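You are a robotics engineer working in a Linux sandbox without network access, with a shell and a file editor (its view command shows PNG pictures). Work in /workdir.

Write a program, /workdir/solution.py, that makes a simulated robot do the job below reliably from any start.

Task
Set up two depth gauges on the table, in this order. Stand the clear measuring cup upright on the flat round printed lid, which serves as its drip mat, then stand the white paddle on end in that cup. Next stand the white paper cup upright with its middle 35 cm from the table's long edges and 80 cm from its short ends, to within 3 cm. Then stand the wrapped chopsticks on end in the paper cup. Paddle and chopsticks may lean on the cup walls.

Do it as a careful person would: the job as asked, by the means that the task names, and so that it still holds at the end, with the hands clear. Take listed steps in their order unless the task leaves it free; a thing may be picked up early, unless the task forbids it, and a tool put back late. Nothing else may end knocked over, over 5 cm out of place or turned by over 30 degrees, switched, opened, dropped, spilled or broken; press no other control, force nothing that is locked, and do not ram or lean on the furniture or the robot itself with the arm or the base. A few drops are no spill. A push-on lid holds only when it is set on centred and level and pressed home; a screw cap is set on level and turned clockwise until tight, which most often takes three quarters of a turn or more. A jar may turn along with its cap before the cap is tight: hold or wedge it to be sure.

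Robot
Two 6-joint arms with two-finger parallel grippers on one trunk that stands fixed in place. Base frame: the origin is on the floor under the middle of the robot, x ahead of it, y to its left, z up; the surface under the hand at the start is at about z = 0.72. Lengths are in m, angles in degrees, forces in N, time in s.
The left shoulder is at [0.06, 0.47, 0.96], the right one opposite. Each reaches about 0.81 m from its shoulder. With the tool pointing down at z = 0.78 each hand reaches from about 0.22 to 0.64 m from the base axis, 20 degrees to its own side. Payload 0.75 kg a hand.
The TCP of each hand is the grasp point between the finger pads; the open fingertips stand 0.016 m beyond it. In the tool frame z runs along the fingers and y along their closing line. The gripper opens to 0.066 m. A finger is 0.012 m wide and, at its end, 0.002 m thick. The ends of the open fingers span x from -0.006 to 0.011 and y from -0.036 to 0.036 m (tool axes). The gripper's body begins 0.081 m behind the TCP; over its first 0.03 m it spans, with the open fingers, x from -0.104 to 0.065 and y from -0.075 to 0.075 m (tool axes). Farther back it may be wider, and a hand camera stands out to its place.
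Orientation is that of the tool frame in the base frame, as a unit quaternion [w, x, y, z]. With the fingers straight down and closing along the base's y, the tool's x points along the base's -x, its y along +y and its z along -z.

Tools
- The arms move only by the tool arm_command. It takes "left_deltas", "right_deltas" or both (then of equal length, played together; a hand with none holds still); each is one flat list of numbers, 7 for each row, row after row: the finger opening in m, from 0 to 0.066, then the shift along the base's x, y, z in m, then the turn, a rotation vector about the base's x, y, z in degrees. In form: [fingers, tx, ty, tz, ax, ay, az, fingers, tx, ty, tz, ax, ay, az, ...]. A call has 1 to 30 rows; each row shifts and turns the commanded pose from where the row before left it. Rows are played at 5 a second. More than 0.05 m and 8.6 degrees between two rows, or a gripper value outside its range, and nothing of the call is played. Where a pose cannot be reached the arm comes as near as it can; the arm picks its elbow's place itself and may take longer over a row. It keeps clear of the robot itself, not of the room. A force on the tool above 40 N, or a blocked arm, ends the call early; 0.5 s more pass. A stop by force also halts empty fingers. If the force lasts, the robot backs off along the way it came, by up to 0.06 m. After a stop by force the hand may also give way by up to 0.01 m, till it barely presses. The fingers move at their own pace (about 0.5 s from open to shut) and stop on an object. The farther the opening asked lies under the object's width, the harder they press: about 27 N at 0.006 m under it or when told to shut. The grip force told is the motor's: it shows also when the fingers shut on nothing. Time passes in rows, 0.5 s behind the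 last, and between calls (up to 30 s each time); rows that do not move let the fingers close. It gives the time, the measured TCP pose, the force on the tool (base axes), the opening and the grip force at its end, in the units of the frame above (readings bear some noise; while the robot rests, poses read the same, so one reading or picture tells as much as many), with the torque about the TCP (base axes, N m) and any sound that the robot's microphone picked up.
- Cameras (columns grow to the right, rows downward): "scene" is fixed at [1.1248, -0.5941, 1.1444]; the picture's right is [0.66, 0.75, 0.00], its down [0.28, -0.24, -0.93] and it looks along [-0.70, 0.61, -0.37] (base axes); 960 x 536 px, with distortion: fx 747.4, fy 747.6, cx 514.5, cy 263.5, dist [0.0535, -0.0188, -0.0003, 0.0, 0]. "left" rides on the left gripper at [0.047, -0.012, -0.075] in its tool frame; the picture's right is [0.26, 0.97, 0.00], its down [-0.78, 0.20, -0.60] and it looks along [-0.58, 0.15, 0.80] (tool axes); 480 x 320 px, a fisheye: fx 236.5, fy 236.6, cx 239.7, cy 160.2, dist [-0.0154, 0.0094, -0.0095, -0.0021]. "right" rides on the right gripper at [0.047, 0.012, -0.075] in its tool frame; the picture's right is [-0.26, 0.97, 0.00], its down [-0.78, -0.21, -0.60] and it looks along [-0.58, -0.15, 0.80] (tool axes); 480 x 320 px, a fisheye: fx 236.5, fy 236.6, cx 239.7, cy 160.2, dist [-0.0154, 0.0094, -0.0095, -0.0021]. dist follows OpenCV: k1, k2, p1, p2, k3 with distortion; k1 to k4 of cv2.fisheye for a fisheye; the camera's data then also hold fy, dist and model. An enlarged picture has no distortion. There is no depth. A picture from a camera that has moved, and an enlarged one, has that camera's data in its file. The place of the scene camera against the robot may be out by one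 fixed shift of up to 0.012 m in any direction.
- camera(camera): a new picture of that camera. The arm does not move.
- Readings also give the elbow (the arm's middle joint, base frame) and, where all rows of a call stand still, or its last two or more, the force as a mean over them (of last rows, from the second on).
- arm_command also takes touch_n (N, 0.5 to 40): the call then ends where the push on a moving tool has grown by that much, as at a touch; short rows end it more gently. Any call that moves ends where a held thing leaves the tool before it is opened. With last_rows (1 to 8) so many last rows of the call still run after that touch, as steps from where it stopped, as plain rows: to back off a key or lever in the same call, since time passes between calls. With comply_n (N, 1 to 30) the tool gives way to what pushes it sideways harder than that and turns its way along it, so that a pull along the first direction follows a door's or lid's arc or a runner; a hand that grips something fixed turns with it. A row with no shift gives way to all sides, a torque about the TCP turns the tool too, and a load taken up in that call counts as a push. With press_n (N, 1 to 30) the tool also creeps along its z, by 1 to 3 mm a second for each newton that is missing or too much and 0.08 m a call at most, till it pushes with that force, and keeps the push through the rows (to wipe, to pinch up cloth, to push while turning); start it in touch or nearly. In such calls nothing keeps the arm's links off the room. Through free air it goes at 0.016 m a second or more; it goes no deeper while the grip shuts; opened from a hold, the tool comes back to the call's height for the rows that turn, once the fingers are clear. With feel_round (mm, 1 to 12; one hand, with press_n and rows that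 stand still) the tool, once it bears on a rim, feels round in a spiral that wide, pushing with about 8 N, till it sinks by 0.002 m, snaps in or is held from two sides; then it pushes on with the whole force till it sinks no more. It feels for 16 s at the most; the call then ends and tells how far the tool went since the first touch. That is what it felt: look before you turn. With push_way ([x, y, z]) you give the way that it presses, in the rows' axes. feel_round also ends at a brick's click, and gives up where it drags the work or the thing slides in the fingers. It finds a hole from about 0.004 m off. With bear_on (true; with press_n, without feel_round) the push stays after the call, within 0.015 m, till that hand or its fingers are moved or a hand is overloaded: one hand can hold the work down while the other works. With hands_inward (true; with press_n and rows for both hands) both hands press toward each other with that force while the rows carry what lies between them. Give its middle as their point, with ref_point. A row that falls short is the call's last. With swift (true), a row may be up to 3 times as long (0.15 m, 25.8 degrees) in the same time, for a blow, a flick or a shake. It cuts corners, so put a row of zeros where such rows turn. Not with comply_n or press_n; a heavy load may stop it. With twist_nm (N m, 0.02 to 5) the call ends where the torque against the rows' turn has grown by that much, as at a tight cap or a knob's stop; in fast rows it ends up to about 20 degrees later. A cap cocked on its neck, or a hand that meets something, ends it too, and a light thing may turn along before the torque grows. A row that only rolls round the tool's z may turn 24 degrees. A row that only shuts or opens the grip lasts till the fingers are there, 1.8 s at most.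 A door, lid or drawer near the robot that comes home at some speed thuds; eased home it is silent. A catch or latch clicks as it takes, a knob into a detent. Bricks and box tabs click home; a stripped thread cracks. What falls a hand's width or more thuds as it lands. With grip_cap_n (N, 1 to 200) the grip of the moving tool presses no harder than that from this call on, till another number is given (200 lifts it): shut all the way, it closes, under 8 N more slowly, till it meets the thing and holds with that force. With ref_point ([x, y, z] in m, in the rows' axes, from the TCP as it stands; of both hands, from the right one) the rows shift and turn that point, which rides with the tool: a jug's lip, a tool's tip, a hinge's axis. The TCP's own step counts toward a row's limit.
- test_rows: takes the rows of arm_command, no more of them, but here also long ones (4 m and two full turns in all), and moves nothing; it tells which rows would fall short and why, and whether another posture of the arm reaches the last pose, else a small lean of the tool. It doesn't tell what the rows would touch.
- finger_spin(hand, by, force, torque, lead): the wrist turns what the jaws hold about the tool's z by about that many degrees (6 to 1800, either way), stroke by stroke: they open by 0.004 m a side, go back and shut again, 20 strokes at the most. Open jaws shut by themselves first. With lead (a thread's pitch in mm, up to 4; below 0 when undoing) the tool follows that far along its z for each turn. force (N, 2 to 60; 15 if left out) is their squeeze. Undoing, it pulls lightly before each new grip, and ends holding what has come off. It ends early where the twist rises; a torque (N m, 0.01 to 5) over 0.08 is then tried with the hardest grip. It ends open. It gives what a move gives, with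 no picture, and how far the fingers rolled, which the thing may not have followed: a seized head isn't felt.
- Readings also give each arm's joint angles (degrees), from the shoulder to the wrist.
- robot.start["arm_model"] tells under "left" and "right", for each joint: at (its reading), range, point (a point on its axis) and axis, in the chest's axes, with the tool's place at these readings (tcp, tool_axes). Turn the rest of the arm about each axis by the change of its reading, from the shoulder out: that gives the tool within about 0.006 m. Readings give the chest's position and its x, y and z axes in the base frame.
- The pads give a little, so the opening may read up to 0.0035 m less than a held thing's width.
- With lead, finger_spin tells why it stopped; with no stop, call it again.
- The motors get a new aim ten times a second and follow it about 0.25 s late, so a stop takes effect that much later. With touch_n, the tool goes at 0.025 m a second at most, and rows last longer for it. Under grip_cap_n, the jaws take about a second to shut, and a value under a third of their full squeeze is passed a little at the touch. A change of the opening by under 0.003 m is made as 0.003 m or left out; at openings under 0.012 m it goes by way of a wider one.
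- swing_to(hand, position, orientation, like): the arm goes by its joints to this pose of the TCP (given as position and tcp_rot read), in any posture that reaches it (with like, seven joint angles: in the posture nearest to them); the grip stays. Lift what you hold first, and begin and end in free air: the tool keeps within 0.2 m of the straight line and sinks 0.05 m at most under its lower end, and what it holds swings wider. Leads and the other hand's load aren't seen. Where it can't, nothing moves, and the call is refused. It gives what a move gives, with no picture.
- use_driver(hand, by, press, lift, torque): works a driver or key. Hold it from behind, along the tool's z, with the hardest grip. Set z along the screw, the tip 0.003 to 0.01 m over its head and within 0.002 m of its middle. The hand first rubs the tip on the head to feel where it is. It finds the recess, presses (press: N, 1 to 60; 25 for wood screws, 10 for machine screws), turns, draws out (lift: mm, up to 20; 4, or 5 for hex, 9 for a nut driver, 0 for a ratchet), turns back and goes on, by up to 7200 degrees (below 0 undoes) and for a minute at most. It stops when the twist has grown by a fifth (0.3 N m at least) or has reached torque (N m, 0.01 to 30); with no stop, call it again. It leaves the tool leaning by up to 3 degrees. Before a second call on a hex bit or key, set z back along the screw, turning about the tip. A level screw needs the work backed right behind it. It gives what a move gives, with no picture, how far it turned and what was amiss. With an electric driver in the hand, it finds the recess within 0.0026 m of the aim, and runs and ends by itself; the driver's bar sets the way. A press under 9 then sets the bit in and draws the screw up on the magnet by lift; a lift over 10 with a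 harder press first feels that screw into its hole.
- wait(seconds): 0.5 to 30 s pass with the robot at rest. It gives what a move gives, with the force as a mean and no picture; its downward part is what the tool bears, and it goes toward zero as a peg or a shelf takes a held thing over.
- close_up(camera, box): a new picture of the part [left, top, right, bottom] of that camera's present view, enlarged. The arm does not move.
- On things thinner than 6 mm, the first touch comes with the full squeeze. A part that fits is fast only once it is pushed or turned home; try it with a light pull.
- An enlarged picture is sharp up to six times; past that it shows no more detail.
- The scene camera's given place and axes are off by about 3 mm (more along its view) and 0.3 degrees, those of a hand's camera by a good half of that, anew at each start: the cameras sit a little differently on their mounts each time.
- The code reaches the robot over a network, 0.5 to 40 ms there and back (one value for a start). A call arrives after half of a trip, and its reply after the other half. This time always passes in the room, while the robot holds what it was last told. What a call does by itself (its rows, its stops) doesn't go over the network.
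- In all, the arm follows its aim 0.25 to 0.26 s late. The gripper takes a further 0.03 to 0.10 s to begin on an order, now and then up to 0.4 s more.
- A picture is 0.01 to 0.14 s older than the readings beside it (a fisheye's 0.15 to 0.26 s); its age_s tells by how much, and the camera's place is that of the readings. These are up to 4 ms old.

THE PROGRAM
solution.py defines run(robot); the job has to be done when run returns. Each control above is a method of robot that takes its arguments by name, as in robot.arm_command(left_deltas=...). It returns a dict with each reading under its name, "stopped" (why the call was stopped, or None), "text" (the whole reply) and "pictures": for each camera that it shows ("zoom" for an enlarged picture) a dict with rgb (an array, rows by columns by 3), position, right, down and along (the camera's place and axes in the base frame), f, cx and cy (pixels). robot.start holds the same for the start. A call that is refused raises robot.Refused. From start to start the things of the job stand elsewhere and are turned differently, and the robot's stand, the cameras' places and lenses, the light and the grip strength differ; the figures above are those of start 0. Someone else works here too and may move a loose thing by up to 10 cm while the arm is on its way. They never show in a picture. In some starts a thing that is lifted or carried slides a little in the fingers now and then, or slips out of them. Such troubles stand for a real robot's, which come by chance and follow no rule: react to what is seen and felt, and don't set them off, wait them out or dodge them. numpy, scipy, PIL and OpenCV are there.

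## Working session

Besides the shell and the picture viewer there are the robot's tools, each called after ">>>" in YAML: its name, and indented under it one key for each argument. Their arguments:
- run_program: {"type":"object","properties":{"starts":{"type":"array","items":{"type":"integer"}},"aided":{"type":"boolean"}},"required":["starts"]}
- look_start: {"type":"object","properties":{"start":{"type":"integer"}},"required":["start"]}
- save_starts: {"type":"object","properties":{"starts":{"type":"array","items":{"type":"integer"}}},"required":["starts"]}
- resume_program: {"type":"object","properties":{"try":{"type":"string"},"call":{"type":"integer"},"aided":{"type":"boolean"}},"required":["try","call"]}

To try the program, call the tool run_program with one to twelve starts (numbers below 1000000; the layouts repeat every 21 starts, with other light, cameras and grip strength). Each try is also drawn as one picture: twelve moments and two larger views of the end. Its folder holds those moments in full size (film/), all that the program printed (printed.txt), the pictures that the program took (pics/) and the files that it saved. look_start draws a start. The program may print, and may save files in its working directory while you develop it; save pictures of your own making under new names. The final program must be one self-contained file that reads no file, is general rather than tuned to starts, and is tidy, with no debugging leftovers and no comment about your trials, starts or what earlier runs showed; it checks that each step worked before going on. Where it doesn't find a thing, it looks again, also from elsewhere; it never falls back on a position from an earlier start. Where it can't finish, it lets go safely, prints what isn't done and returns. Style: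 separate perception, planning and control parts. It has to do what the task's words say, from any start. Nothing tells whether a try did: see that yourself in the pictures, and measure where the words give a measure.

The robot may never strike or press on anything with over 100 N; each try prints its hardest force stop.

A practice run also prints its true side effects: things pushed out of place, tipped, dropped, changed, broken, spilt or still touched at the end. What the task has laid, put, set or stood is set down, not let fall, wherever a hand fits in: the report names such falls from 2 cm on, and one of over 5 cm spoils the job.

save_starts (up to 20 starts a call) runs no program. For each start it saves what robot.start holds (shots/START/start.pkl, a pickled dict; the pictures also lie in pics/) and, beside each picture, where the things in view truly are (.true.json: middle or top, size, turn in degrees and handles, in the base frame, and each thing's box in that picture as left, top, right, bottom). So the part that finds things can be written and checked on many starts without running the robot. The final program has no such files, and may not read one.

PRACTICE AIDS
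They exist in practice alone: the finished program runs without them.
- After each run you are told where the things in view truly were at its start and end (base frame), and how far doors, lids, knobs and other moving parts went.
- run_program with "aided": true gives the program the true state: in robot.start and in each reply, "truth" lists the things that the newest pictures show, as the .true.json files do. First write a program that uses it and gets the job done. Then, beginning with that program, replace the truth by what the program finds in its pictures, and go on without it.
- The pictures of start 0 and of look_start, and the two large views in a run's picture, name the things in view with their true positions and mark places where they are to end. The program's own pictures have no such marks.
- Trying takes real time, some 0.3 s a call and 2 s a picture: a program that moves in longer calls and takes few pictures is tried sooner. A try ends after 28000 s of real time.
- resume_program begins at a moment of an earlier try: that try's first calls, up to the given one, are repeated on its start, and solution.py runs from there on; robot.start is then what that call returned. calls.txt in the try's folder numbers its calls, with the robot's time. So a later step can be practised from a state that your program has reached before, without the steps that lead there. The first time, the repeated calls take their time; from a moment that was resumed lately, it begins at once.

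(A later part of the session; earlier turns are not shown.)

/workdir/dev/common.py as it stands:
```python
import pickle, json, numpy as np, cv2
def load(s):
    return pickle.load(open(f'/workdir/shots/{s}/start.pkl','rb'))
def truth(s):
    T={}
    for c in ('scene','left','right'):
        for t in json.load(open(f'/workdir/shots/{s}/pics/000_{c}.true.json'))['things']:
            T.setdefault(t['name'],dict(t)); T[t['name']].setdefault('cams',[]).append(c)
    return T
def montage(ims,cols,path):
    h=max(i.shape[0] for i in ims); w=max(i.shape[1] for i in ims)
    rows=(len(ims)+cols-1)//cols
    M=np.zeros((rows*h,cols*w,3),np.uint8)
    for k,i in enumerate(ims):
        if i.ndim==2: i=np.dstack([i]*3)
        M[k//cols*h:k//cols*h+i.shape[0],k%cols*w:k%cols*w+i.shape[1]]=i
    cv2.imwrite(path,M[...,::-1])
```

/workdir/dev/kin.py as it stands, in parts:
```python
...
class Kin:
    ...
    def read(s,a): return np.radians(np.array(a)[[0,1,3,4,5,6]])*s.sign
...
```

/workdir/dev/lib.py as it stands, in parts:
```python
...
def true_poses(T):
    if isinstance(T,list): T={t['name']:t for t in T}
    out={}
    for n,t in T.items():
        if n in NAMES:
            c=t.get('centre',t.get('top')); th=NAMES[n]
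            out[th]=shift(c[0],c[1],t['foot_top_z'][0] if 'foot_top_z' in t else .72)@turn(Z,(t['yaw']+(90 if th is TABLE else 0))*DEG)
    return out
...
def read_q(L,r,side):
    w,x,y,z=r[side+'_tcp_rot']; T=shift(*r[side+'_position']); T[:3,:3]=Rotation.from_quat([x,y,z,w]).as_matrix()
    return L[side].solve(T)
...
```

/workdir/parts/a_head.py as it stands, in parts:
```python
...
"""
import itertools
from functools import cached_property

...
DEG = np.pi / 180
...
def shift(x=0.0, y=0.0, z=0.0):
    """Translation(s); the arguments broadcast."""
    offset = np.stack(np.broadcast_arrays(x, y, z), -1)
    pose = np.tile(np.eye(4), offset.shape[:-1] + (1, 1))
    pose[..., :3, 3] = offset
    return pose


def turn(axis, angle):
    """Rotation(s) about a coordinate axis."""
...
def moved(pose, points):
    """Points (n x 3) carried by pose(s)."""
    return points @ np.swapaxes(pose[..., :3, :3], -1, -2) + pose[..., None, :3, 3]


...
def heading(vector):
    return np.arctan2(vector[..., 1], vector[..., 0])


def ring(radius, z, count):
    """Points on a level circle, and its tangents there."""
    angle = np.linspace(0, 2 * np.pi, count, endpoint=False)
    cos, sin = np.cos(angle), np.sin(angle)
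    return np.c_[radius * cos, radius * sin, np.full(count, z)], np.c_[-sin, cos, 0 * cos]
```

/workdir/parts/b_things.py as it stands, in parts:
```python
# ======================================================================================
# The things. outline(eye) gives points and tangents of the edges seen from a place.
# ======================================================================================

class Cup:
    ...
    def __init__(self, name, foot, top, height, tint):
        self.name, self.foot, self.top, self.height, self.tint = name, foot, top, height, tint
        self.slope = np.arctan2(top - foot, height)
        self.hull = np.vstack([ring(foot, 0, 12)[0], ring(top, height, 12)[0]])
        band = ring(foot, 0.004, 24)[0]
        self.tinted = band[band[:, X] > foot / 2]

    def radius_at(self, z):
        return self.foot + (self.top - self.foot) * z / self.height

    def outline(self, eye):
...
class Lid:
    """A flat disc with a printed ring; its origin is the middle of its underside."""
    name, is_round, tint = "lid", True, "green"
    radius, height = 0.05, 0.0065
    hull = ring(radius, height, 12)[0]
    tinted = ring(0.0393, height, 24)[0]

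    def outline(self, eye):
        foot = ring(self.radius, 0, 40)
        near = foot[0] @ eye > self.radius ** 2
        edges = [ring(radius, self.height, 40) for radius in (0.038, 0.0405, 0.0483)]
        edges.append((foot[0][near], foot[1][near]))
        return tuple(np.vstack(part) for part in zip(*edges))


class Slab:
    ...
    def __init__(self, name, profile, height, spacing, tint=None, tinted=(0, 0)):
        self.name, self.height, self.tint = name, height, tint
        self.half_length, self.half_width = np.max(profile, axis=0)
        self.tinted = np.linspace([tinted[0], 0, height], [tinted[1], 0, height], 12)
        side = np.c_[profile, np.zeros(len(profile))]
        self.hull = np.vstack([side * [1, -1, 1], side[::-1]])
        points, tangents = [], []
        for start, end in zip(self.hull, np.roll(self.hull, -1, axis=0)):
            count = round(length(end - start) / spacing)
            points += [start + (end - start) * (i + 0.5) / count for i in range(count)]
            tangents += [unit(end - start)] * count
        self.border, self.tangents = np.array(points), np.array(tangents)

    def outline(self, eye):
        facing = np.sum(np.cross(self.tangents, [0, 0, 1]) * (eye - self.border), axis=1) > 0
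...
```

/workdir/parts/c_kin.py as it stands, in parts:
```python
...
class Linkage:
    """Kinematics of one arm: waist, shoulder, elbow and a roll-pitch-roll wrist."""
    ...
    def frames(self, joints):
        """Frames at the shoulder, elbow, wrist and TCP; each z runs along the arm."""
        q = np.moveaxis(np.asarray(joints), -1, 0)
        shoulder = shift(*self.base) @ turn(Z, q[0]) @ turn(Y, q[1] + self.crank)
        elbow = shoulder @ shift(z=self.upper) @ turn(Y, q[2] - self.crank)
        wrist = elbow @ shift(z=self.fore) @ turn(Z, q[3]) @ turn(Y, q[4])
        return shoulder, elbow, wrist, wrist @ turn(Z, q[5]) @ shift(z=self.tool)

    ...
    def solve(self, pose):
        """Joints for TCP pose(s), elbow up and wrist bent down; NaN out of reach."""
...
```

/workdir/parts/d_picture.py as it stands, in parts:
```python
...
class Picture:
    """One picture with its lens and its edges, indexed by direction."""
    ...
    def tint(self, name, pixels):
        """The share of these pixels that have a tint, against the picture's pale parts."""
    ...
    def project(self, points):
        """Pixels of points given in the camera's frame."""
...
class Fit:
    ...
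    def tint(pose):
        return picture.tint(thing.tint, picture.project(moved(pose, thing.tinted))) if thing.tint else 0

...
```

View /workdir/start0/pics/000_scene.png

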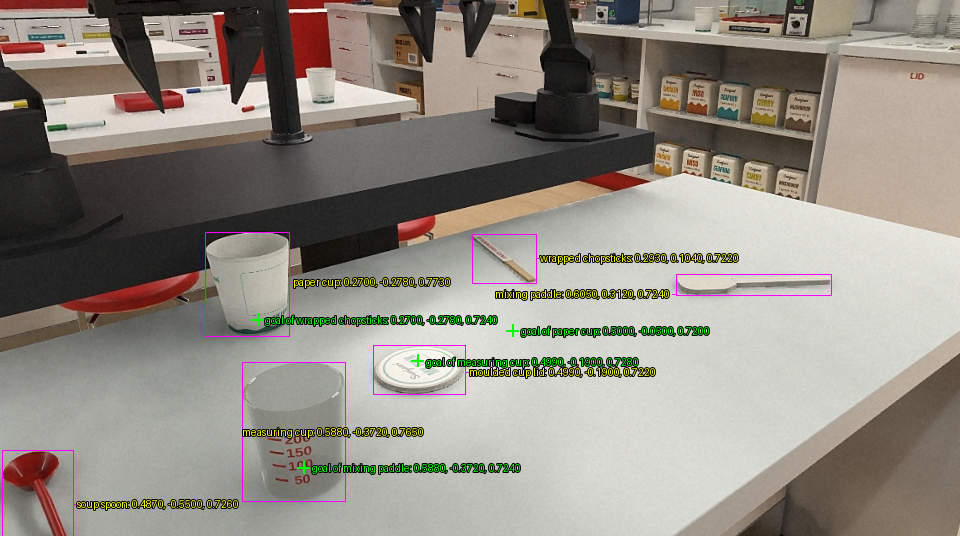

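```bash
cd /workdir/dev && cat > lay.py <<'E'
from lib import *
for s in range(21):
    T=true_poses(truth(s if s!=1 else 22)); st=load(s)
    o='%2d'%s
    for th in (TABLE,LID,MEASURING_CUP,PAPER_CUP,PADDLE,CHOPSTICKS):
        p=T[th]; o+=' | %s %.2f %5.2f'%(th.name[:3],p[0,3],p[1,3])
        if not th.is_round and th is not TABLE: o+=' %4.0f'%(heading(p[:3,0])/DEG)
    t=truth(s if s!=1 else 22)
    sp=[v for k,v in t.items() if 'spoon' in k]
    if sp: o+=' | sp %.2f %.2f'%tuple(sp[0]['centre'][:2])
    o+=' cam %.2f %.2f %.2f'%tuple(st['pictures']['scene']['position'])
    print(o)
st=load(0)
print(st.keys()); print(st['arm_model'])
for s in range(0,21,3): st=load(s); print(st['chest position'],st['left_position'],st['right_position'], list(truth(s).keys()))
E
python3 lay.py
```

```text
 0 | tab 0.50 -0.05 | lid 0.50 -0.19 | mea 0.59 -0.37 | pap 0.27 -0.28 | pad 0.60  0.31 -125 | cho 0.29  0.10  164 | sp 0.49 -0.55 cam 1.12 -0.59 1.14
 1 | tab 0.50 -0.10 | lid 0.62 -0.14 | mea 0.76 -0.48 | pap 0.51 -0.27 | pad 0.60  0.27   34 | cho 0.34  0.26 -136 cam 0.76 -1.24 1.14
 2 | tab 0.45 -0.10 | lid 0.47 -0.28 | mea 0.68 -0.45 | pap 0.33 -0.28 | pad 0.68  0.22  -72 | cho 0.31  0.29  -64 cam 0.99 0.65 1.24
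 3 | tab 0.50 -0.05 | lid 0.66 -0.19 | mea 0.59 -0.47 | pap 0.27 -0.36 | pad 0.55  0.15  -64 | cho 0.41  0.12   89 cam 1.33 0.02 1.21
 4 | tab 0.50 -0.05 | lid 0.53 -0.19 | mea 0.52 -0.46 | pap 0.34 -0.31 | pad 0.49  0.09 -120 | cho 0.28  0.22   10 | sp 0.51 -0.55 cam 1.00 -0.71 1.09
 5 | tab 0.55 -0.05 | lid 0.43 -0.15 | mea 0.47 -0.31 | pap 0.29 -0.37 | pad 0.58  0.15  159 | cho 0.34  0.15  118 | sp 0.51 -0.55 cam 1.09 0.39 1.19
 6 | tab 0.50 -0.05 | lid 0.54 -0.17 | mea 0.44 -0.35 | pap 0.26 -0.24 | pad 0.58  0.27 -132 | cho 0.32  0.21  -61 | sp 0.46 -0.55 cam 0.80 -0.84 1.11
 7 | tab 0.60 -0.05 | lid 0.47 -0.21 | mea 0.65 -0.20 | pap 0.33 -0.31 | pad 0.70  0.25   49 | cho 0.45  0.30   39 | sp 0.54 -0.55 cam 1.09 -0.65 1.11
 8 | tab 0.55  0.00 | lid 0.69 -0.17 | mea 0.64 -0.37 | pap 0.41 -0.28 | pad 0.62  0.09  -99 | cho 0.39  0.26  -46 cam 0.72 -0.82 1.16
 9 | tab 0.55 -0.10 | lid 0.69 -0.23 | mea 0.69 -0.47 | pap 0.30 -0.29 | pad 0.56  0.14   70 | cho 0.28  0.27   86 | sp 0.60 -0.60 cam 0.83 0.71 1.26
10 | tab 0.50 -0.15 | lid 0.58 -0.31 | mea 0.67 -0.51 | pap 0.41 -0.26 | pad 0.53  0.20 -169 | cho 0.30  0.01 -159 | sp 0.57 -0.65 cam 1.24 0.18 1.21
11 | tab 0.50 -0.05 | lid 0.63 -0.19 | mea 0.64 -0.43 | pap 0.28 -0.26 | pad 0.70  0.26  -66 | cho 0.31  0.21 -153 | sp 0.53 -0.55 cam 0.24 0.90 1.10
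12 | tab 0.55  0.00 | lid 0.38 -0.13 | mea 0.57 -0.29 | pap 0.24 -0.27 | pad 0.55  0.20  -97 | cho 0.38  0.17   74 | sp 0.49 -0.50 cam 1.17 0.05 1.16
13 | tab 0.45  0.00 | lid 0.62 -0.10 | mea 0.74 -0.31 | pap 0.33 -0.36 | pad 0.69  0.20  117 | cho 0.38  0.10    9 | sp 0.56 -0.55 cam 0.84 -0.86 1.17
14 | tab 0.55 -0.10 | lid 0.53 -0.25 | mea 0.45 -0.43 | pap 0.30 -0.44 | pad 0.51  0.15 -146 | cho 0.35  0.14  104 | sp 0.49 -0.60 cam 1.01 -0.73 1.08
15 | tab 0.55  0.00 | lid 0.53 -0.16 | mea 0.64 -0.32 | pap 0.25 -0.11 | pad 0.50  0.35   88 | cho 0.26  0.33   86 | sp 0.50 -0.50 cam 0.70 -1.10 1.25
16 | tab 0.50  0.15 | lid 0.51 -0.14 | mea 0.57 -0.34 | pap 0.46 -0.28 | pad 0.64  0.25  107 | cho 0.43  0.35 -159 | sp 0.60 -0.52 cam 1.44 -0.43 1.19
17 | tab 0.50 -0.05 | lid 0.67 -0.18 | mea 0.52 -0.31 | pap 0.38 -0.31 | pad 0.55  0.13 -103 | cho 0.38  0.23   45 cam 0.47 -0.82 1.09
18 | tab 0.50  0.00 | lid 0.68 -0.30 | mea 0.68 -0.50 | pap 0.33 -0.37 | pad 0.68  0.21   93 | cho 0.42  0.12  164 cam 1.29 0.20 1.25
19 | tab 0.50  0.00 | lid 0.50 -0.41 | mea 0.76 -0.40 | pap 0.33 -0.36 | pad 0.57  0.13  150 | cho 0.27  0.15  -52 | sp 0.60 -0.69 cam 1.02 0.49 1.21
20 | tab 0.45  0.00 | lid 0.67 -0.24 | mea 0.75 -0.36 | pap 0.40 -0.30 | pad 0.62  0.31   17 | cho 0.40  0.35  -75 | sp 0.56 -0.57 cam 0.07 -0.79 1.15
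dict_keys(['stopped', 'text', 't', 'left_position', 'left_tcp_rot', 'left_contact_force', 'left_moment', 'left_gripper_width', 'left_grip_force', 'left_joint angles', 'left_elbow', 'right_position', 'right_tcp_rot', 'right_contact_force', 'right_moment', 'right_gripper_width', 'right_grip_force', 'right_joint angles', 'right_elbow', 'chest position', 'chest axes', 'pictures', 'arm_model'])
{'left': {'at': [63.15, 34.31, 0.0, 43.49, 0.02, 103.14, 63.07], 'range': [[-175.0, 175.0], [-104.0, 70.0], [0.0, 0.0], [2.0, 178.0], [-175.0, 175.0], [-105.0, 126.0], [-175.0, 175.0]], 'point': [[0.06, 0.47, -0.0481], [0.06, 0.47, 0.0], [0.06, 0.47, 0.0], [0.1586, 0.2752, 0.2142], [0.2469, 0.1008, 0.2565], [0.291, 0.0136, 0.2777], [0.2902, 0.0151, 0.1729]], 'axis': [[0.0, 0.0, -1.0], [0.8922, 0.4516, 0.0], [0.0, 0.0, 0.0], [0.8922, 0.4516, 0.0], [-0.4414, 0.872, -0.2114], [0.8923, 0.4515, -0.0004], [0.0077, -0.0143, 0.9999]], 'slides': [False, False, False, False, False, False, False], 'tcp': [0.2895, 0.0165, 0.0779], 'tool_axes': [[-1.0, 0.0006, 0.0069], [0.0007, 0.9999, 0.0143], [-0.0069, 0.0143, -0.9999]]}, 'right': {'at': [22.34, -2.46, 0.0, 99.73, -0.08, 83.2, 22.23], 'range': [[-175.0, 175.0], [-104.0, 70.0], [0.0, 0.0], [2.0, 178.0], [-175.0, 175.0], [-105.0, 126.0], [-175.0, 175.0]], 'point': [[0.06, -0.47, -0.048], [0.06, -0.47, 0.0], [0.06, -0.47, 0.0], [0.1031, -0.4523, 0.3023], [0.2866, -0.3769, 0.277], [0.3784, -0.3392, 0.2643], [0.3776, -0.3396, 0.1596]], 'axis': [[0.0, 0.0, 1.0], [-0.3801, 0.9249, 0.0], [0.0, 0.0, 0.0], [-0.3801, 0.9249, 0.0], [0.9175, 0.3771, -0.1265], [-0.3803, 0.9249, -0.0015], [-0.007, -0.0045, -1.0]], 'slides': [False, False, False, False, False, False, False], 'tcp': [0.377, -0.34, 0.0646], 'tool_axes': [[-1.0, -0.0014, 0.0063], [-0.0014, 1.0, -0.0045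], [-0.0063, -0.0045, -1.0]]}}
[0.0, 0.0001, 0.9601] [0.2895, 0.0165, 1.0379] [0.3771, -0.34, 1.0247] ['measuring cup', 'moulded cup lid', 'mixing paddle', 'beaker', 'paper cup', 'first drawing table', 'wrapped chopsticks', 'line cup', 'soup spoon']
[0.0001, 0.0001, 0.96] [0.29, -0.0026, 1.0377] [0.2057, -0.7978, 0.9574] ['measuring cup', 'moulded cup lid', 'mixing paddle', 'beaker', 'paper cup', 'first drawing table', 'wrapped chopsticks', 'line cup']
[0.0001, -0.0, 0.9601] [0.3489, 0.0597, 0.9972] [0.4104, -0.3849, 1.0212] ['measuring cup', 'moulded cup lid', 'mixing paddle', 'beaker', 'paper cup', 'first drawing table', 'wrapped chopsticks', 'line cup', 'soup spoon']
[0.0001, -0.0, 0.9601] [0.354, -0.0003, 0.9547] [0.4519, -0.3934, 1.0298] ['measuring cup', 'moulded cup lid', 'mixing paddle', 'beaker', 'paper cup', 'first drawing table', 'wrapped chopsticks', 'line cup', 'soup spoon']
[0.0001, -0.0, 0.96] [0.3477, 0.0678, 0.9713] [0.4722, -0.3639, 0.9558] ['measuring cup', 'moulded cup lid', 'mixing paddle', 'beaker', 'paper cup', 'first drawing table', 'wrapped chopsticks', 'line cup', 'soup spoon']
[-0.0002, 0.0002, 0.96] [0.3249, 0.1407, 1.0359] [0.3035, -0.7368, 0.944] ['measuring cup', 'moulded cup lid', 'mixing paddle', 'beaker', 'paper cup', 'first drawing table', 'wrapped chopsticks', 'line cup', 'soup spoon']
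[-0.0001, -0.0001, 0.96] [0.2888, -0.0121, 0.9075] [0.3157, -0.3628, 0.9405] ['measuring cup', 'moulded cup lid', 'mixing paddle', 'beaker', 'paper cup', 'first drawing table', 'wrapped chopsticks', 'line cup']
```

```bash
cd /workdir/dev && cat > deck.py <<'E'
from lib import *
def box(im,p,T,lo,hi,col):
    C=np.array(list(itertools.product(*zip(lo,hi))))
    for a,b in itertools.combinations(C,2):
        if (a!=b).sum()==1:
            P=moved(np.linalg.inv(p.pose)@T,np.linspace(a,b,60)); P=P[P[:,2]>0.1]
            P=P[np.abs(P[:,:2]/P[:,2:]).max(1)<0.8]
            if len(P)>1: cv2.polylines(im,[np.int32(np.round(p.project(P)))],False,col,1)
ims=[]
for s in (0,3,11,17,9,12):
    st=load(s); p=Picture('scene',st['pictures']['scene']); im=np.uint8(255*(p.rgb/255)**.6).copy()
    box(im,p,np.eye(4),(-.16,-.6,.77),(.16,.6,.84),(255,0,0))
    L={k:Linkage(st,k) for k in SIDES}
    for k in SIDES:
        F=L[k].frames(read_q(L,st,k))
        box(im,p,F[3],(-.104,-.075,-.16),(.065,.075,-.081),(0,255,0))
        box(im,p,F[3],(-.02,-.06,-.081),(.025,.06,-.025),(0,255,255))
        box(im,p,F[3],(-.008,-.042,-.025),(.012,.042,.016),(255,255,0))
    ims.append(im)
montage(ims,2,'a.png')
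E
python3 deck.py
```

```text
(no output)
```

View /workdir/dev/a.png

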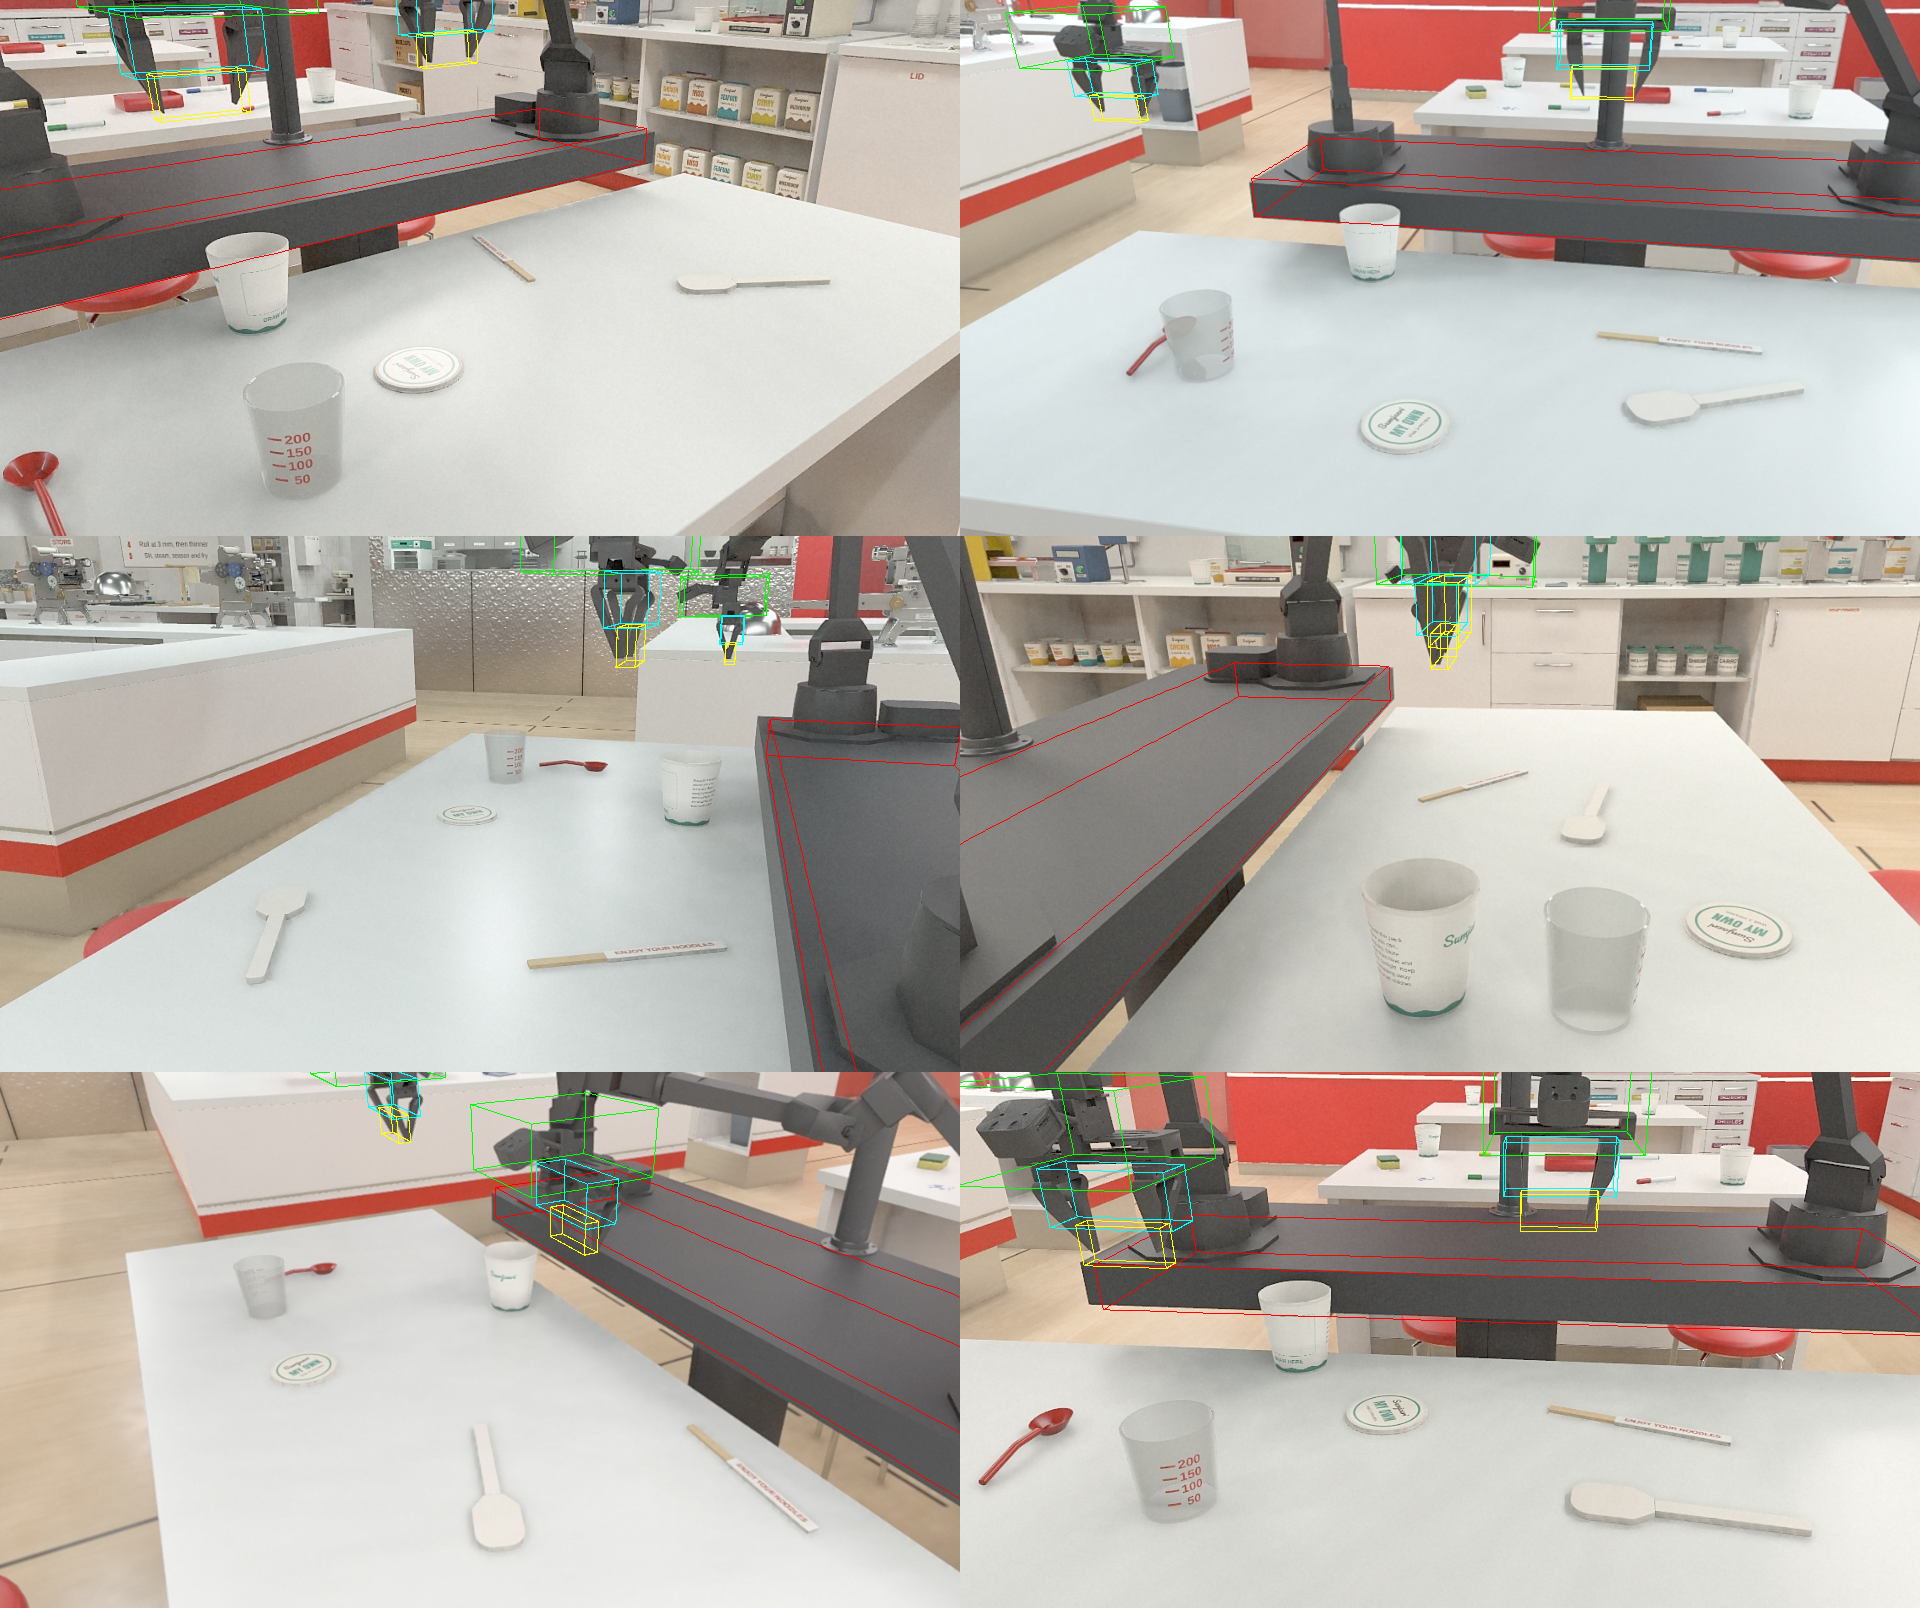

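```bash
cd /workdir/dev && ls ../runs/*/log.pkl && cat exp2.py && cat > lag.py <<'E'
from lib import *
import sys
np.set_printoptions(precision=2)
for run in sys.argv[1:]:
    log=pickle.load(open(f'../runs/{run}/log.pkl','rb')); st=log[0][2]
    L={s:Linkage(st,s) for s in SIDES}; last={s:read_q(L,st,s) for s in SIDES}; cmd={s:L[s].tcp(last[s]) for s in SIDES}
    print(run)
    for e in log:
        n,kw,r=e[:3]
        if n!='arm_command': 
            if n=='swing_to': print('swing')
            continue
        for s in SIDES:
            if s+'_deltas' not in kw: continue
            for row in np.reshape(kw[s+'_deltas'],(-1,7)):
                cmd[s][:3,3]+=row[1:4]; cmd[s][:3,:3]=Rotation.from_rotvec(row[4:]*DEG).as_matrix()@cmd[s][:3,:3]
            q=read_q(L,r,s)
            print(s[0],len(kw[s+'_deltas'])//7,'q',np.round(q/DEG).astype(int),'dq',(q-last[s])/DEG,'lead',(L[s].solve(cmd[s])-q)/DEG,r['stopped'] and 'STOP'); last[s]=q
            if r['stopped']: cmd[s]=L[s].tcp(q)
E
python3 lag.py 004_start6 | head -90; python3 lag.py 006_start7 | head -40
```

```text
../runs/003_start0/log.pkl
../runs/004_start0/log.pkl
../runs/004_start6/log.pkl
../runs/006_start6/log.pkl
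../runs/006_start7/log.pkl
import pickle, time
def run(robot):
    log=[('start',{},robot.start,None)]
    try: run2(robot,log)
    finally: pickle.dump(log,open('log.pkl','wb'))
def run2(robot,log):
    rng=np.random.default_rng(1)
    K={s:Kin(robot.start,s) for s in ('left','right')}
    cmd={s:pose_of(robot.start,s) for s in K}
    def call(name,**kw):
        r=getattr(robot,name)(**kw); log.append((name,kw,r,dict(cmd)))
        if r['stopped']: print('STOP',r['stopped'])
        return r
    def go(Q,n,z=1):
        rows={}
        for side,q1 in Q.items():
            k=K[side]; q0=k.ik(*cmd[side]); rr=[]
            for i in range(1,n+1):
                p,R=k.fk(q0+(q1-q0)*i/n)
                rr+=[0.066,*(p-cmd[side][0]),*np.degrees(Rot.from_matrix(R@cmd[side][1].T).as_rotvec())]; cmd[side]=(p,R)
            rows[side+'_deltas']=[float(v) for v in rr+[0.066,0,0,0,0,0,0]*z]
        return call('arm_command',**rows)
    M=np.array([-1,1,1,-1,1,-1])
    for base in ([25,10,100,0,70,20],[28,45,55,10,50,-60],[20,20,85,60,50,-150],[25,20,90,-40,55,100]):
        q=np.radians(base); Q={'right':q,'left':q*M}
        go({s:(Q[s]+K[s].ik(*cmd[s]))/2 for s in Q},25 if base[5]==100 else 14,0);go(Q,25 if base[5]==100 else 14)
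        for i in range(12):
            Q={s:(q*M if s=='left' else q)+np.radians(rng.uniform(-1,1,6)*[4,3,3,12,10,12]) for s in K}
            go(Q,8 if i%2 else 12,i%3)
            if i%4==0:
                call('wait',seconds=1)
            if i%2==0:
                call('camera',camera='left'); call('camera',camera='right')
        for d in ([1.2,0,0],[0,0,1.2]):
            print(call('test_rows',left_deltas=[0.066,*d,0,0,0])['text'][:90], np.linalg.norm(cmd['left'][0]-cmd['left'][1][:,2]*K['left'].l3+d-K['left'].base))
004_start6
swing
swing
l 16 q [-21  50  59   0  71 -68] dq [ 33.98  19.05   1.78  -0.37 -21.19 -13.59] lead [ 0.16 -0.03 -1.01  0.25  0.63 -0.28] None
l 4 q [-21  56  59   0  65 -69] dq [ 0.01  6.23 -0.06 -0.01 -6.01 -0.11] lead [ 0.14 -0.70  0.35  0.27 -0.21 -0.17] None
l 6 q [-21  57  59   0  64 -68] dq [ 0.04  1.29  0.15  0.09 -1.85  0.52] lead [ 0.10  1.83 -0.42  0.18 -1.57 -0.70] STOP
l 1 q [-21  57  59   0  63 -68] dq [-0.02 -0.01  0.01 -0.09 -0.07  0.03] lead [ 0.02  0.01 -0.01  0.09  0.07 -0.03] None
l 5 q [-21  51  56   0  74 -68] dq [ 0.05 -6.23 -2.89 -0.05 10.82 -0.08] lead [-0.04 -2.50  0.94  0.15 -0.06  0.02] None
l 19 q [-39  28  74  -2  76   2] dq [-18.16 -23.54  17.92  -1.53   1.29  69.69] lead [-1.25 -3.15  3.54  1.97 -2.63 -1.12] None
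l 8 q [-48  27  65  18  76 -10] dq [ -8.84  -0.66  -9.62  19.94   0.13 -11.89] lead [-1.23 -3.79  3.49  2.62 -1.66 -2.67] None
l 12 q [-37  13  82  16  47 -24] dq [ 10.35 -13.85  17.18  -2.37 -28.21 -13.88] lead [-1.06 -3.09  3.09  3.68 -0.93 -4.25] None
l 19 q [-47  18  89  48  37 -98] dq [ -9.88   5.18   7.13  31.83 -10.43 -73.93] lead [-0.82  0.03  1.48  0.90  0.72 -1.85] None
l 14 q [ -49   15  103   54   23 -158] dq [ -2.00  -3.19  13.93   6.05 -14.33 -59.63] lead [-0.11 -2.57  1.95 -1.59 -1.19  1.01] None
l 9 q [ -39   21   93   55   31 -136] dq [ 10.62   5.96 -10.33   1.83   8.47  21.86] lead [-0.13 -0.27  0.83 -1.14  0.08  0.39] None
l 10 q [ -29   24   91   49   56 -161] dq [  9.79   2.99  -2.09  -6.75  25.04 -25.30] lead [ 0.61 -0.37  1.57 -0.92 -1.68 -0.80] None
l 12 q [ -11   25   78   53   51 -119] dq [ 18.31   0.72 -13.00   4.08  -5.30  42.38] lead [ 0.54 -1.82  1.35 -0.51 -0.46  0.06] None
l 13 q [-25  32  61  34  44 -92] dq [-14.37   6.96 -16.47 -18.50  -6.95  26.92] lead [-0.12 -1.20  1.98  0.32 -0.35 -0.62] None
l 13 q [ -31   36   55   10   40 -144] dq [ -5.58   4.56  -5.78 -24.41  -3.83 -52.53] lead [ 0.62 -2.53  4.93 -3.44 -3.53  2.49] None
l 9 q [ -24   35   50   22   47 -163] dq [  6.10  -1.51  -5.49  12.14   6.63 -18.76] lead [ 0.65 -5.53  5.39 -1.37 -3.79  0.56] None
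l 14 q [ -31   34   65   46   87 -151] dq [-6.98 -0.56 15.41 23.74 40.00 12.49] lead [ 0.05 -3.11  3.94 -0.92 -1.30 -1.39] None
l 4 q [ -39   34   64   50   87 -141] dq [-7.08 -0.12 -1.53  3.78  0.04  9.29] lead [ 0.02 -4.27  3.79 -0.95 -1.98 -1.74] None
l 20 q [ -32   18  100   98   57 -122] dq [  6.99 -16.09  36.27  48.86 -29.38  19.13] lead [-0.49 -1.81  1.21 -0.37  1.93 -0.86] None
l 11 q [ -26   12   94   79   58 -160] dq [  5.12  -5.78  -5.47 -19.10   0.43 -37.86] lead [ 0.47 -3.33  1.82 -1.04 -0.64 -0.72] None
l 10 q [ -44   17   88   89   49 -160] dq [-17.43   5.21  -6.28  10.20  -8.79   0.32] lead [-0.57 -1.08  1.76 -0.48  0.13 -0.66] None
l 9 q [ -42   10  100   72   31 -156] dq [  2.36  -7.32  12.00 -17.50 -17.76   4.21] lead [ 0.04 -2.84  1.96 -1.81 -0.37  0.85] None
l 8 q [ -48    9   91   49   36 -161] dq [ -6.94  -0.83  -9.34 -23.33   5.01  -4.90] lead [-0.12 -3.36  2.11 -1.40 -1.35  0.20] None
l 18 q [-31   8  96  74  25 -81] dq [ 17.94  -0.99   5.57  25.06 -11.14  79.28] lead [-0.92 -2.65  2.55  3.99  2.16 -4.37] None
l 13 q [ -50   21   98   54   20 -103] dq [-19.65  12.63   1.57 -19.38  -4.95 -21.65] lead [-1.18  0.77  0.50  0.67  1.30 -2.02] None
l 15 q [-45  43  55  58  20 -69] dq [  5.34  21.76 -43.37   3.32  -0.07  34.18] lead [-0.72 -0.90  1.93  6.08  1.17 -6.08] None
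l 14 q [ -35   40   71   32   34 -104] dq [  9.82  -2.53  16.13 -25.92  14.27 -35.08] lead [ 0.01 -3.00  1.67 -0.41  0.13 -0.38] None
l 22 q [ -27   26   78   60   82 -161] dq [  8.01 -14.17   6.91  28.38  47.10 -57.06] lead [ 0.49 -3.22  2.44 -1.10 -0.99 -1.21] None
l 20 q [ -33   39   53   19   94 -112] dq [ -6.01  13.57 -24.40 -41.35  12.59  48.43] lead [ 0.12 -0.30  1.91 -1.37 -0.90 -0.25] None
l 16 q [-40  45  57  70  90 -60] dq [-7.22  5.11  3.43 50.82 -4.01 52.78] lead [-0.74  0.71  1.22  1.04  1.60 -2.00] None
l 11 q [-29  40  61  86  98 -84] dq [ 11.10  -4.16   4.74  16.44   8.34 -24.43] lead [ 0.22 -2.41  1.43 -0.27  1.99 -2.52] None
l 8 q [-11  41  59  63 100 -83] dq [ 18.62   0.68  -2.65 -23.19   1.72   1.25] lead [ 0.40 -1.04  0.76 -0.66  1.17 -1.74] None
l 17 q [-10  47  45  63 103  26] dq [  0.34   5.72 -13.46   0.16   3.15 108.95] lead [ 0.01 -2.28  6.44  1.44 -2.00 -4.17] None
l 7 q [-10  46  46  44  88  16] dq [  0.25  -0.82   0.35 -18.48 -15.58  -9.65] lead [-0.27 -4.58  6.27  2.43 -2.86 -4.05] None
l 6 q [-10  52  39  53  87   6] dq [  0.06   6.03  -7.18   8.72  -0.39 -10.57] lead [-0.30 -2.18  6.25  2.94 -2.36 -4.93] None
l 9 q [-10  54  45  65  97 -29] dq [ -0.13   2.25   6.75  11.63   9.86 -34.90] lead [-0.13 -0.41  3.49  1.59  0.19 -3.47] None
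l 7 q [-13  53  66  79  99 -35] dq [-3.03 -0.80 20.84 13.93  2.02 -5.56] lead [ 0.02 -0.31  1.89  1.46  1.35 -2.81] STOP
l 17 q [ -26   54   43   69   92 -107] dq [-12.55   0.86 -22.78 -10.11  -6.96 -71.99] lead [-0.19 -0.45  1.56 -0.19 -1.06 -0.93] None
l 12 q [ -26   55   39   53  103 -160] dq [ -0.50   0.33  -4.26 -15.96  10.53 -52.98] lead [-0.33 -2.24  2.30 -0.56 -1.34 -1.20] None
l 9 q [ -32   49   54   56  101 -132] dq [-5.72 -5.46 15.07  3.55 -1.86 27.76] lead [-0.18 -2.73  1.87 -0.03 -1.34  0.08] None
l 10 q [ -37   47   35   41  105 -159] dq [ -4.95  -2.32 -18.98 -15.24   4.26 -27.74] lead [-0.25 -4.49  4.40 -0.56 -2.80 -1.13] None
l 16 q [ -15   44   63   36   55 -139] dq [ 21.46  -2.80  27.75  -4.68 -50.33  20.01] lead [ 0.14 -2.90  2.07  0.80 -2.31  0.35] None
006_start7
l 14 q [-36  23  80   0  79 -34] dq [ 10.96 -10.79  19.39  -0.14  -7.99  13.17] lead [ 0.14 -0.99  0.24  0.15 -0.27  0.43] None
r 14 q [ 27  16  91   0  74  25] dq [-1.63 -4.00  8.73 -0.06 -4.22 -4.25] lead [-0.20 -1.13  0.20  0.07 -0.04 -0.14] None
l 15 q [-25  11  99  -1  71 -20] dq [ 11.23 -12.04  19.36  -0.43  -7.99  14.27] lead [ 0.00 -0.73  0.50  0.60 -0.54 -0.24] None
r 15 q [ 25  11  99   0  71  20] dq [-1.96 -5.12  8.49  0.27 -3.76 -4.23] lead [-0.06 -1.14  0.63 -0.20 -0.54 -0.30] None
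l 12 q [-25  12  98  10  67 -21] dq [ 0.28  0.90 -1.49 10.35 -3.46 -1.03] lead [-0.19  1.08 -0.14  1.01 -0.84 -1.06] None
r 12 q [ 27  10 100 -11  75  20] dq [  2.07  -0.83   0.61 -10.89   4.54  -0.07] lead [ 0.49 -0.85  0.32 -0.65 -0.01  0.69] None
l 9 q [-26  12  98  -2  63 -22] dq [ -1.27  -0.01   0.31 -11.34  -3.66  -0.79] lead [-0.38  0.11  0.51  0.46 -0.74 -0.75] None
r 9 q [ 23   9 101  -5  70  31] dq [-4.36 -0.97  1.41  5.44 -5.37 10.69] lead [-0.14 -0.77  0.11 -0.02 -0.00  0.62] None
l 14 q [-21  12 100  -6  64  -8] dq [ 4.88  0.07  1.65 -4.73  0.23 13.50] lead [-0.20 -0.34  0.29  0.96 -0.43 -0.65] None
r 14 q [  25    9  101    6   72   31] dq [ 2.33 -0.61 -0.33 11.48  2.58 -0.35] lead [ 0.03 -1.03 -0.32  0.42 -0.03 -0.55] None
l 8 q [-28  11 100 -11  73 -11] dq [-6.97 -0.73 -0.07 -4.70  9.50 -2.81] lead [-0.61 -0.79 -0.13  0.51 -0.32 -0.65] None
r 8 q [  25    9  101    1   71   26] dq [ 0.39 -0.06  0.35 -5.64 -1.49 -4.47] lead [ 0.25 -0.11  0.63 -0.36 -0.58 -0.03] None
l 13 q [-28  11 101   6  65 -12] dq [ 0.42 -0.03  0.70 16.71 -8.40 -0.82] lead [-0.17  0.99  0.52  1.19 -0.92 -1.04] None
r 13 q [  23    8  102    9   78   20] dq [-2.85 -0.42  0.34  8.06  6.72 -6.57] lead [-0.12 -0.76  0.38  0.02  0.02 -0.20] None
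l 10 q [-27   8 101   5  77 -25] dq [  0.89  -3.26   0.03  -0.93  12.48 -12.89] lead [-0.05 -0.63  0.26  0.51 -0.52 -0.64] None
r 10 q [  23   10  102   11   63   20] dq [ -0.04   1.39   0.04   2.54 -14.38   0.10] lead [ 0.11  1.20  0.04 -0.06 -0.12 -0.05] None
l 12 q [-22   8 101 -12  75 -10] dq [  4.95   0.81  -0.11 -16.47  -2.59  14.56] lead [-0.03  1.05  0.04  0.29 -1.17  0.10] None
r 12 q [ 27  11 102  -6  75  13] dq [  4.60   1.54  -0.23 -16.82  11.94  -6.75] lead [ 0.41  1.14 -0.60 -0.48  0.30  0.20] None
l 9 q [-22   8 102  -9  68 -24] dq [ -0.31  -0.62   1.15   3.20  -6.57 -14.24] lead [-0.23 -0.49  0.30  0.45 -0.56 -0.12] None
r 9 q [ 26   9 100 -11  66  17] dq [-0.71 -2.01 -1.66 -5.76 -9.56  4.46] lead [ 0.04 -1.10 -0.53 -0.47 -0.26  0.77] None
l 14 q [-28  10 100   5  73 -21] dq [-5.68  1.69 -2.09 13.28  5.28  2.81] lead [-0.35  1.25 -0.28  0.63 -0.27 -0.18] None
r 14 q [ 28  10 101  -4  71  13] dq [ 1.16  0.64  1.41  7.79  5.46 -4.68] lead [ 0.29  0.98  0.55 -0.20 -0.10  0.05] None
l 8 q [-21   9  99 -11  66 -14] dq [  6.71  -0.18  -0.90 -15.28  -7.35   7.85] lead [ 0.07 -0.91 -0.13  0.26 -0.83 -0.06] None
r 8 q [ 27   9 100  -2  73  19] dq [-1.02 -1.07 -1.51  1.87  2.17  6.23] lead [-0.05 -0.97 -0.55 -0.16  0.16  0.05] None
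l 13 q [-24  11 101  -4  69 -23] dq [-3.01  1.28  2.47  6.70  3.18 -9.45] lead [-0.20  1.39  0.22  0.57 -0.20 -0.10] None
r 13 q [22  9 99 -4 67 21] dq [-4.83  0.11 -0.91 -2.13 -6.61  2.43] lead [ 0.08 -0.63 -0.19 -0.60 -0.27  0.52] None
l 10 q [-21  11 101   5  72  -9] dq [  3.04   0.06   0.25   8.98   3.15  13.93] lead [-0.16  0.94  0.36  1.04 -0.38 -0.84] None
r 10 q [ 26   9  98   0  64  11] dq [  4.36   0.35  -0.89   3.83  -2.07 -10.25] lead [ 0.36  0.80 -0.54 -0.25 -0.20  0.11] None
l 14 q [-24  28  79  -3  62  26] dq [ -2.93  17.03 -22.82  -8.64 -10.04  35.40] lead [-0.62  0.59 -0.20  1.57 -1.30 -1.25] None
r 14 q [ 27  27  77   6  58 -25] dq [  0.59  17.78 -21.06   6.14  -6.89 -36.41] lead [ 0.51  0.52 -0.71 -1.25 -0.44  0.93] None
l 15 q [-27  46  53 -12  53  61] dq [ -3.33  17.86 -25.21  -8.07  -9.21  34.68] lead [-0.67 -0.59  1.64  1.53 -3.06 -0.94] None
r 15 q [ 27  46  54  11  52 -61] dq [  0.69  18.54 -22.89   5.31  -5.56 -35.52] lead [ 0.56 -0.52  0.94 -1.42 -2.01  0.86] None
l 12 q [-27  47  53  -6  53  54] dq [-0.06  1.21 -0.82  5.69 -0.30 -7.34] lead [-0.56 -0.09  1.23  2.29 -2.25 -2.03] None
r 12 q [ 31  45  53  20  44 -56] dq [ 3.79 -0.10 -0.69  8.18 -8.10  5.22] lead [ 0.49 -1.01  0.41 -1.27 -1.42  1.24] None
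l 9 q [-30  47  51  -4  51  73] dq [-2.48 -0.03 -1.25  2.07 -1.36 19.10] lead [-0.63 -2.42  2.11  1.96 -3.60 -1.31] None
r 9 q [ 29  46  55   7  49 -51] dq [ -2.42   0.73   1.19 -12.19   4.73   4.57] lead [ 0.20  0.01  0.58 -1.99 -0.73  1.65] None
l 14 q [-30  48  55 -15  55  58] dq [ -0.05   1.44   3.57 -10.75   3.75 -14.41] lead [-0.47 -0.28  1.70  1.16 -2.32 -1.16] None
r 14 q [ 27  47  51  11  62 -66] dq [ -1.96   0.35  -4.04   3.62  12.89 -14.44] lead [ 0.21 -1.48  1.59 -1.18 -2.10  0.36] None
l 8 q [-26  48  52  -3  43  58] dq [  4.32  -0.61  -2.87  11.24 -12.04  -0.31] lead [-0.42 -2.94  1.27  3.00 -2.77 -2.71] None
```

```bash
cd /workdir && python3 - <<'E'
import re
def sub(path,a,b):
    s=open(path).read(); assert s.count(a)==1,(path,a,s.count(a)); open(path,'w').write(s.replace(a,b))
p='parts/a_head.py'
sub(p,'import itertools\nfrom functools','from collections import namedtuple\nfrom functools')
sub(p,'''def ring(radius''','''def grid(*axes):
    """All combinations of the values, as one array for each axis."""
    return [values.ravel() for values in np.meshgrid(*axes, indexing="ij")]


def scatter(shifts, degrees, pivot=np.eye(4)):
    """Covariance of a pose's nudge, from standard deviations along and about a pivot's axes."""
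    axes = pivot[:3, :3].T
    ways = np.block([[axes, np.zeros((3, 3))], [np.cross(pivot[:3, 3], axes), axes]])
    ways *= np.r_[shifts, np.multiply(degrees, DEG)][:, None]
    return ways.T @ ways


def ring(radius''')
p='parts/b_things.py'
sub(p,'''# The things. outline(eye) gives points and tangents of the edges seen from a place.
''','''# The things. outline(eye) gives points and tangents of the edges seen from a place,
# body holds points all over a thing, and tinted those that bear its telling tint.
''')
sub(p,'''        self.hull = np.vstack([ring(foot, 0, 12)[0], ring(top, height, 12)[0]])
''','''        self.body = np.vstack([ring(self.radius_at(z), z, 12)[0] for z in (0, height / 2, height)])
''')
sub(p,'    hull = ring(radius, height, 12)[0]','    body = ring(radius, height, 12)[0]')
sub(p,'        self.hull = np.vstack([side * [1, -1, 1], side[::-1]])','        corners = np.vstack([side * [1, -1, 1], side[::-1]])')
sub(p,'zip(self.hull, np.roll(self.hull, -1, axis=0))','zip(corners, np.roll(corners, -1, axis=0))')
sub(p,'''        self.border, self.tangents = np.array(points), np.array(tangents)
''','''        self.border, self.tangents = np.array(points), np.array(tangents)
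        self.body = self.border[::5] + [0, 0, height / 2]
''')
E
cat > parts/g_plan.py <<'E'
# ======================================================================================
# Planning: where things may be held, and where they may be put
# ======================================================================================

FINGERTIP = 0.016   # beyond the TCP
HOVER = 0.06        # of an empty hand over its grasp
CARRY = 0.03        # of a held thing over what it is lifted from or put on
CUP_FLOOR = 0.004

# TCP poses in a thing's frame as the fingers come down (reach) and once shut (hold).
Grasps = namedtuple("Grasps", "reach hold cost")
# Poses of a thing in the frame of the base that is to bear it.
Seats = namedtuple("Seats", "base poses cost")
Move = namedtuple("Move", "side thing reach hold seats")


def rim_grasps(cup):
    """The cups are too wide for the gripper, so it pinches their wall."""
    azimuth, flip, tilt = grid(np.arange(0, 360, 15), [0, 180], np.arange(-45, 46, 15))
    z = cup.height - 0.008
    hold = (turn(Z, azimuth * DEG) @ shift(y=cup.radius_at(z) - 0.001, z=z) @ turn(X, -cup.slope)
            @ turn(Z, flip * DEG) @ turn(Y, np.pi - tilt * DEG))
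    return Grasps(hold, hold, (tilt / 40) ** 2)


def stick_grasps(spots, tilts, best_spot, best_tilt, ends):
    """Fingertip grasps across a lying stick. Fingers that come down a little askew turn
    the stick into line as they shut, which adds to the reach."""
    end, spot, tilt, skew, roll = grid(ends, spots, tilts, [0, -12, 12, -24, 24], [0, -7, 7])
    place = turn(Z, end * DEG) @ shift(x=spot)
    fingers = (shift(z=0.006 * np.abs(np.sin(tilt * DEG))) @ turn(Y, np.pi - tilt * DEG)
               @ shift(z=-FINGERTIP))
    return Grasps(place @ turn(Z, skew * DEG) @ turn(X, roll * DEG) @ fingers, place @ fingers,
                  ((spot - best_spot) / 0.08) ** 2 + ((tilt - best_tilt) / 35) ** 2
                  + np.abs(skew) / 12 + np.abs(roll) / 5)
E
echo
```

```text
(no output)
```

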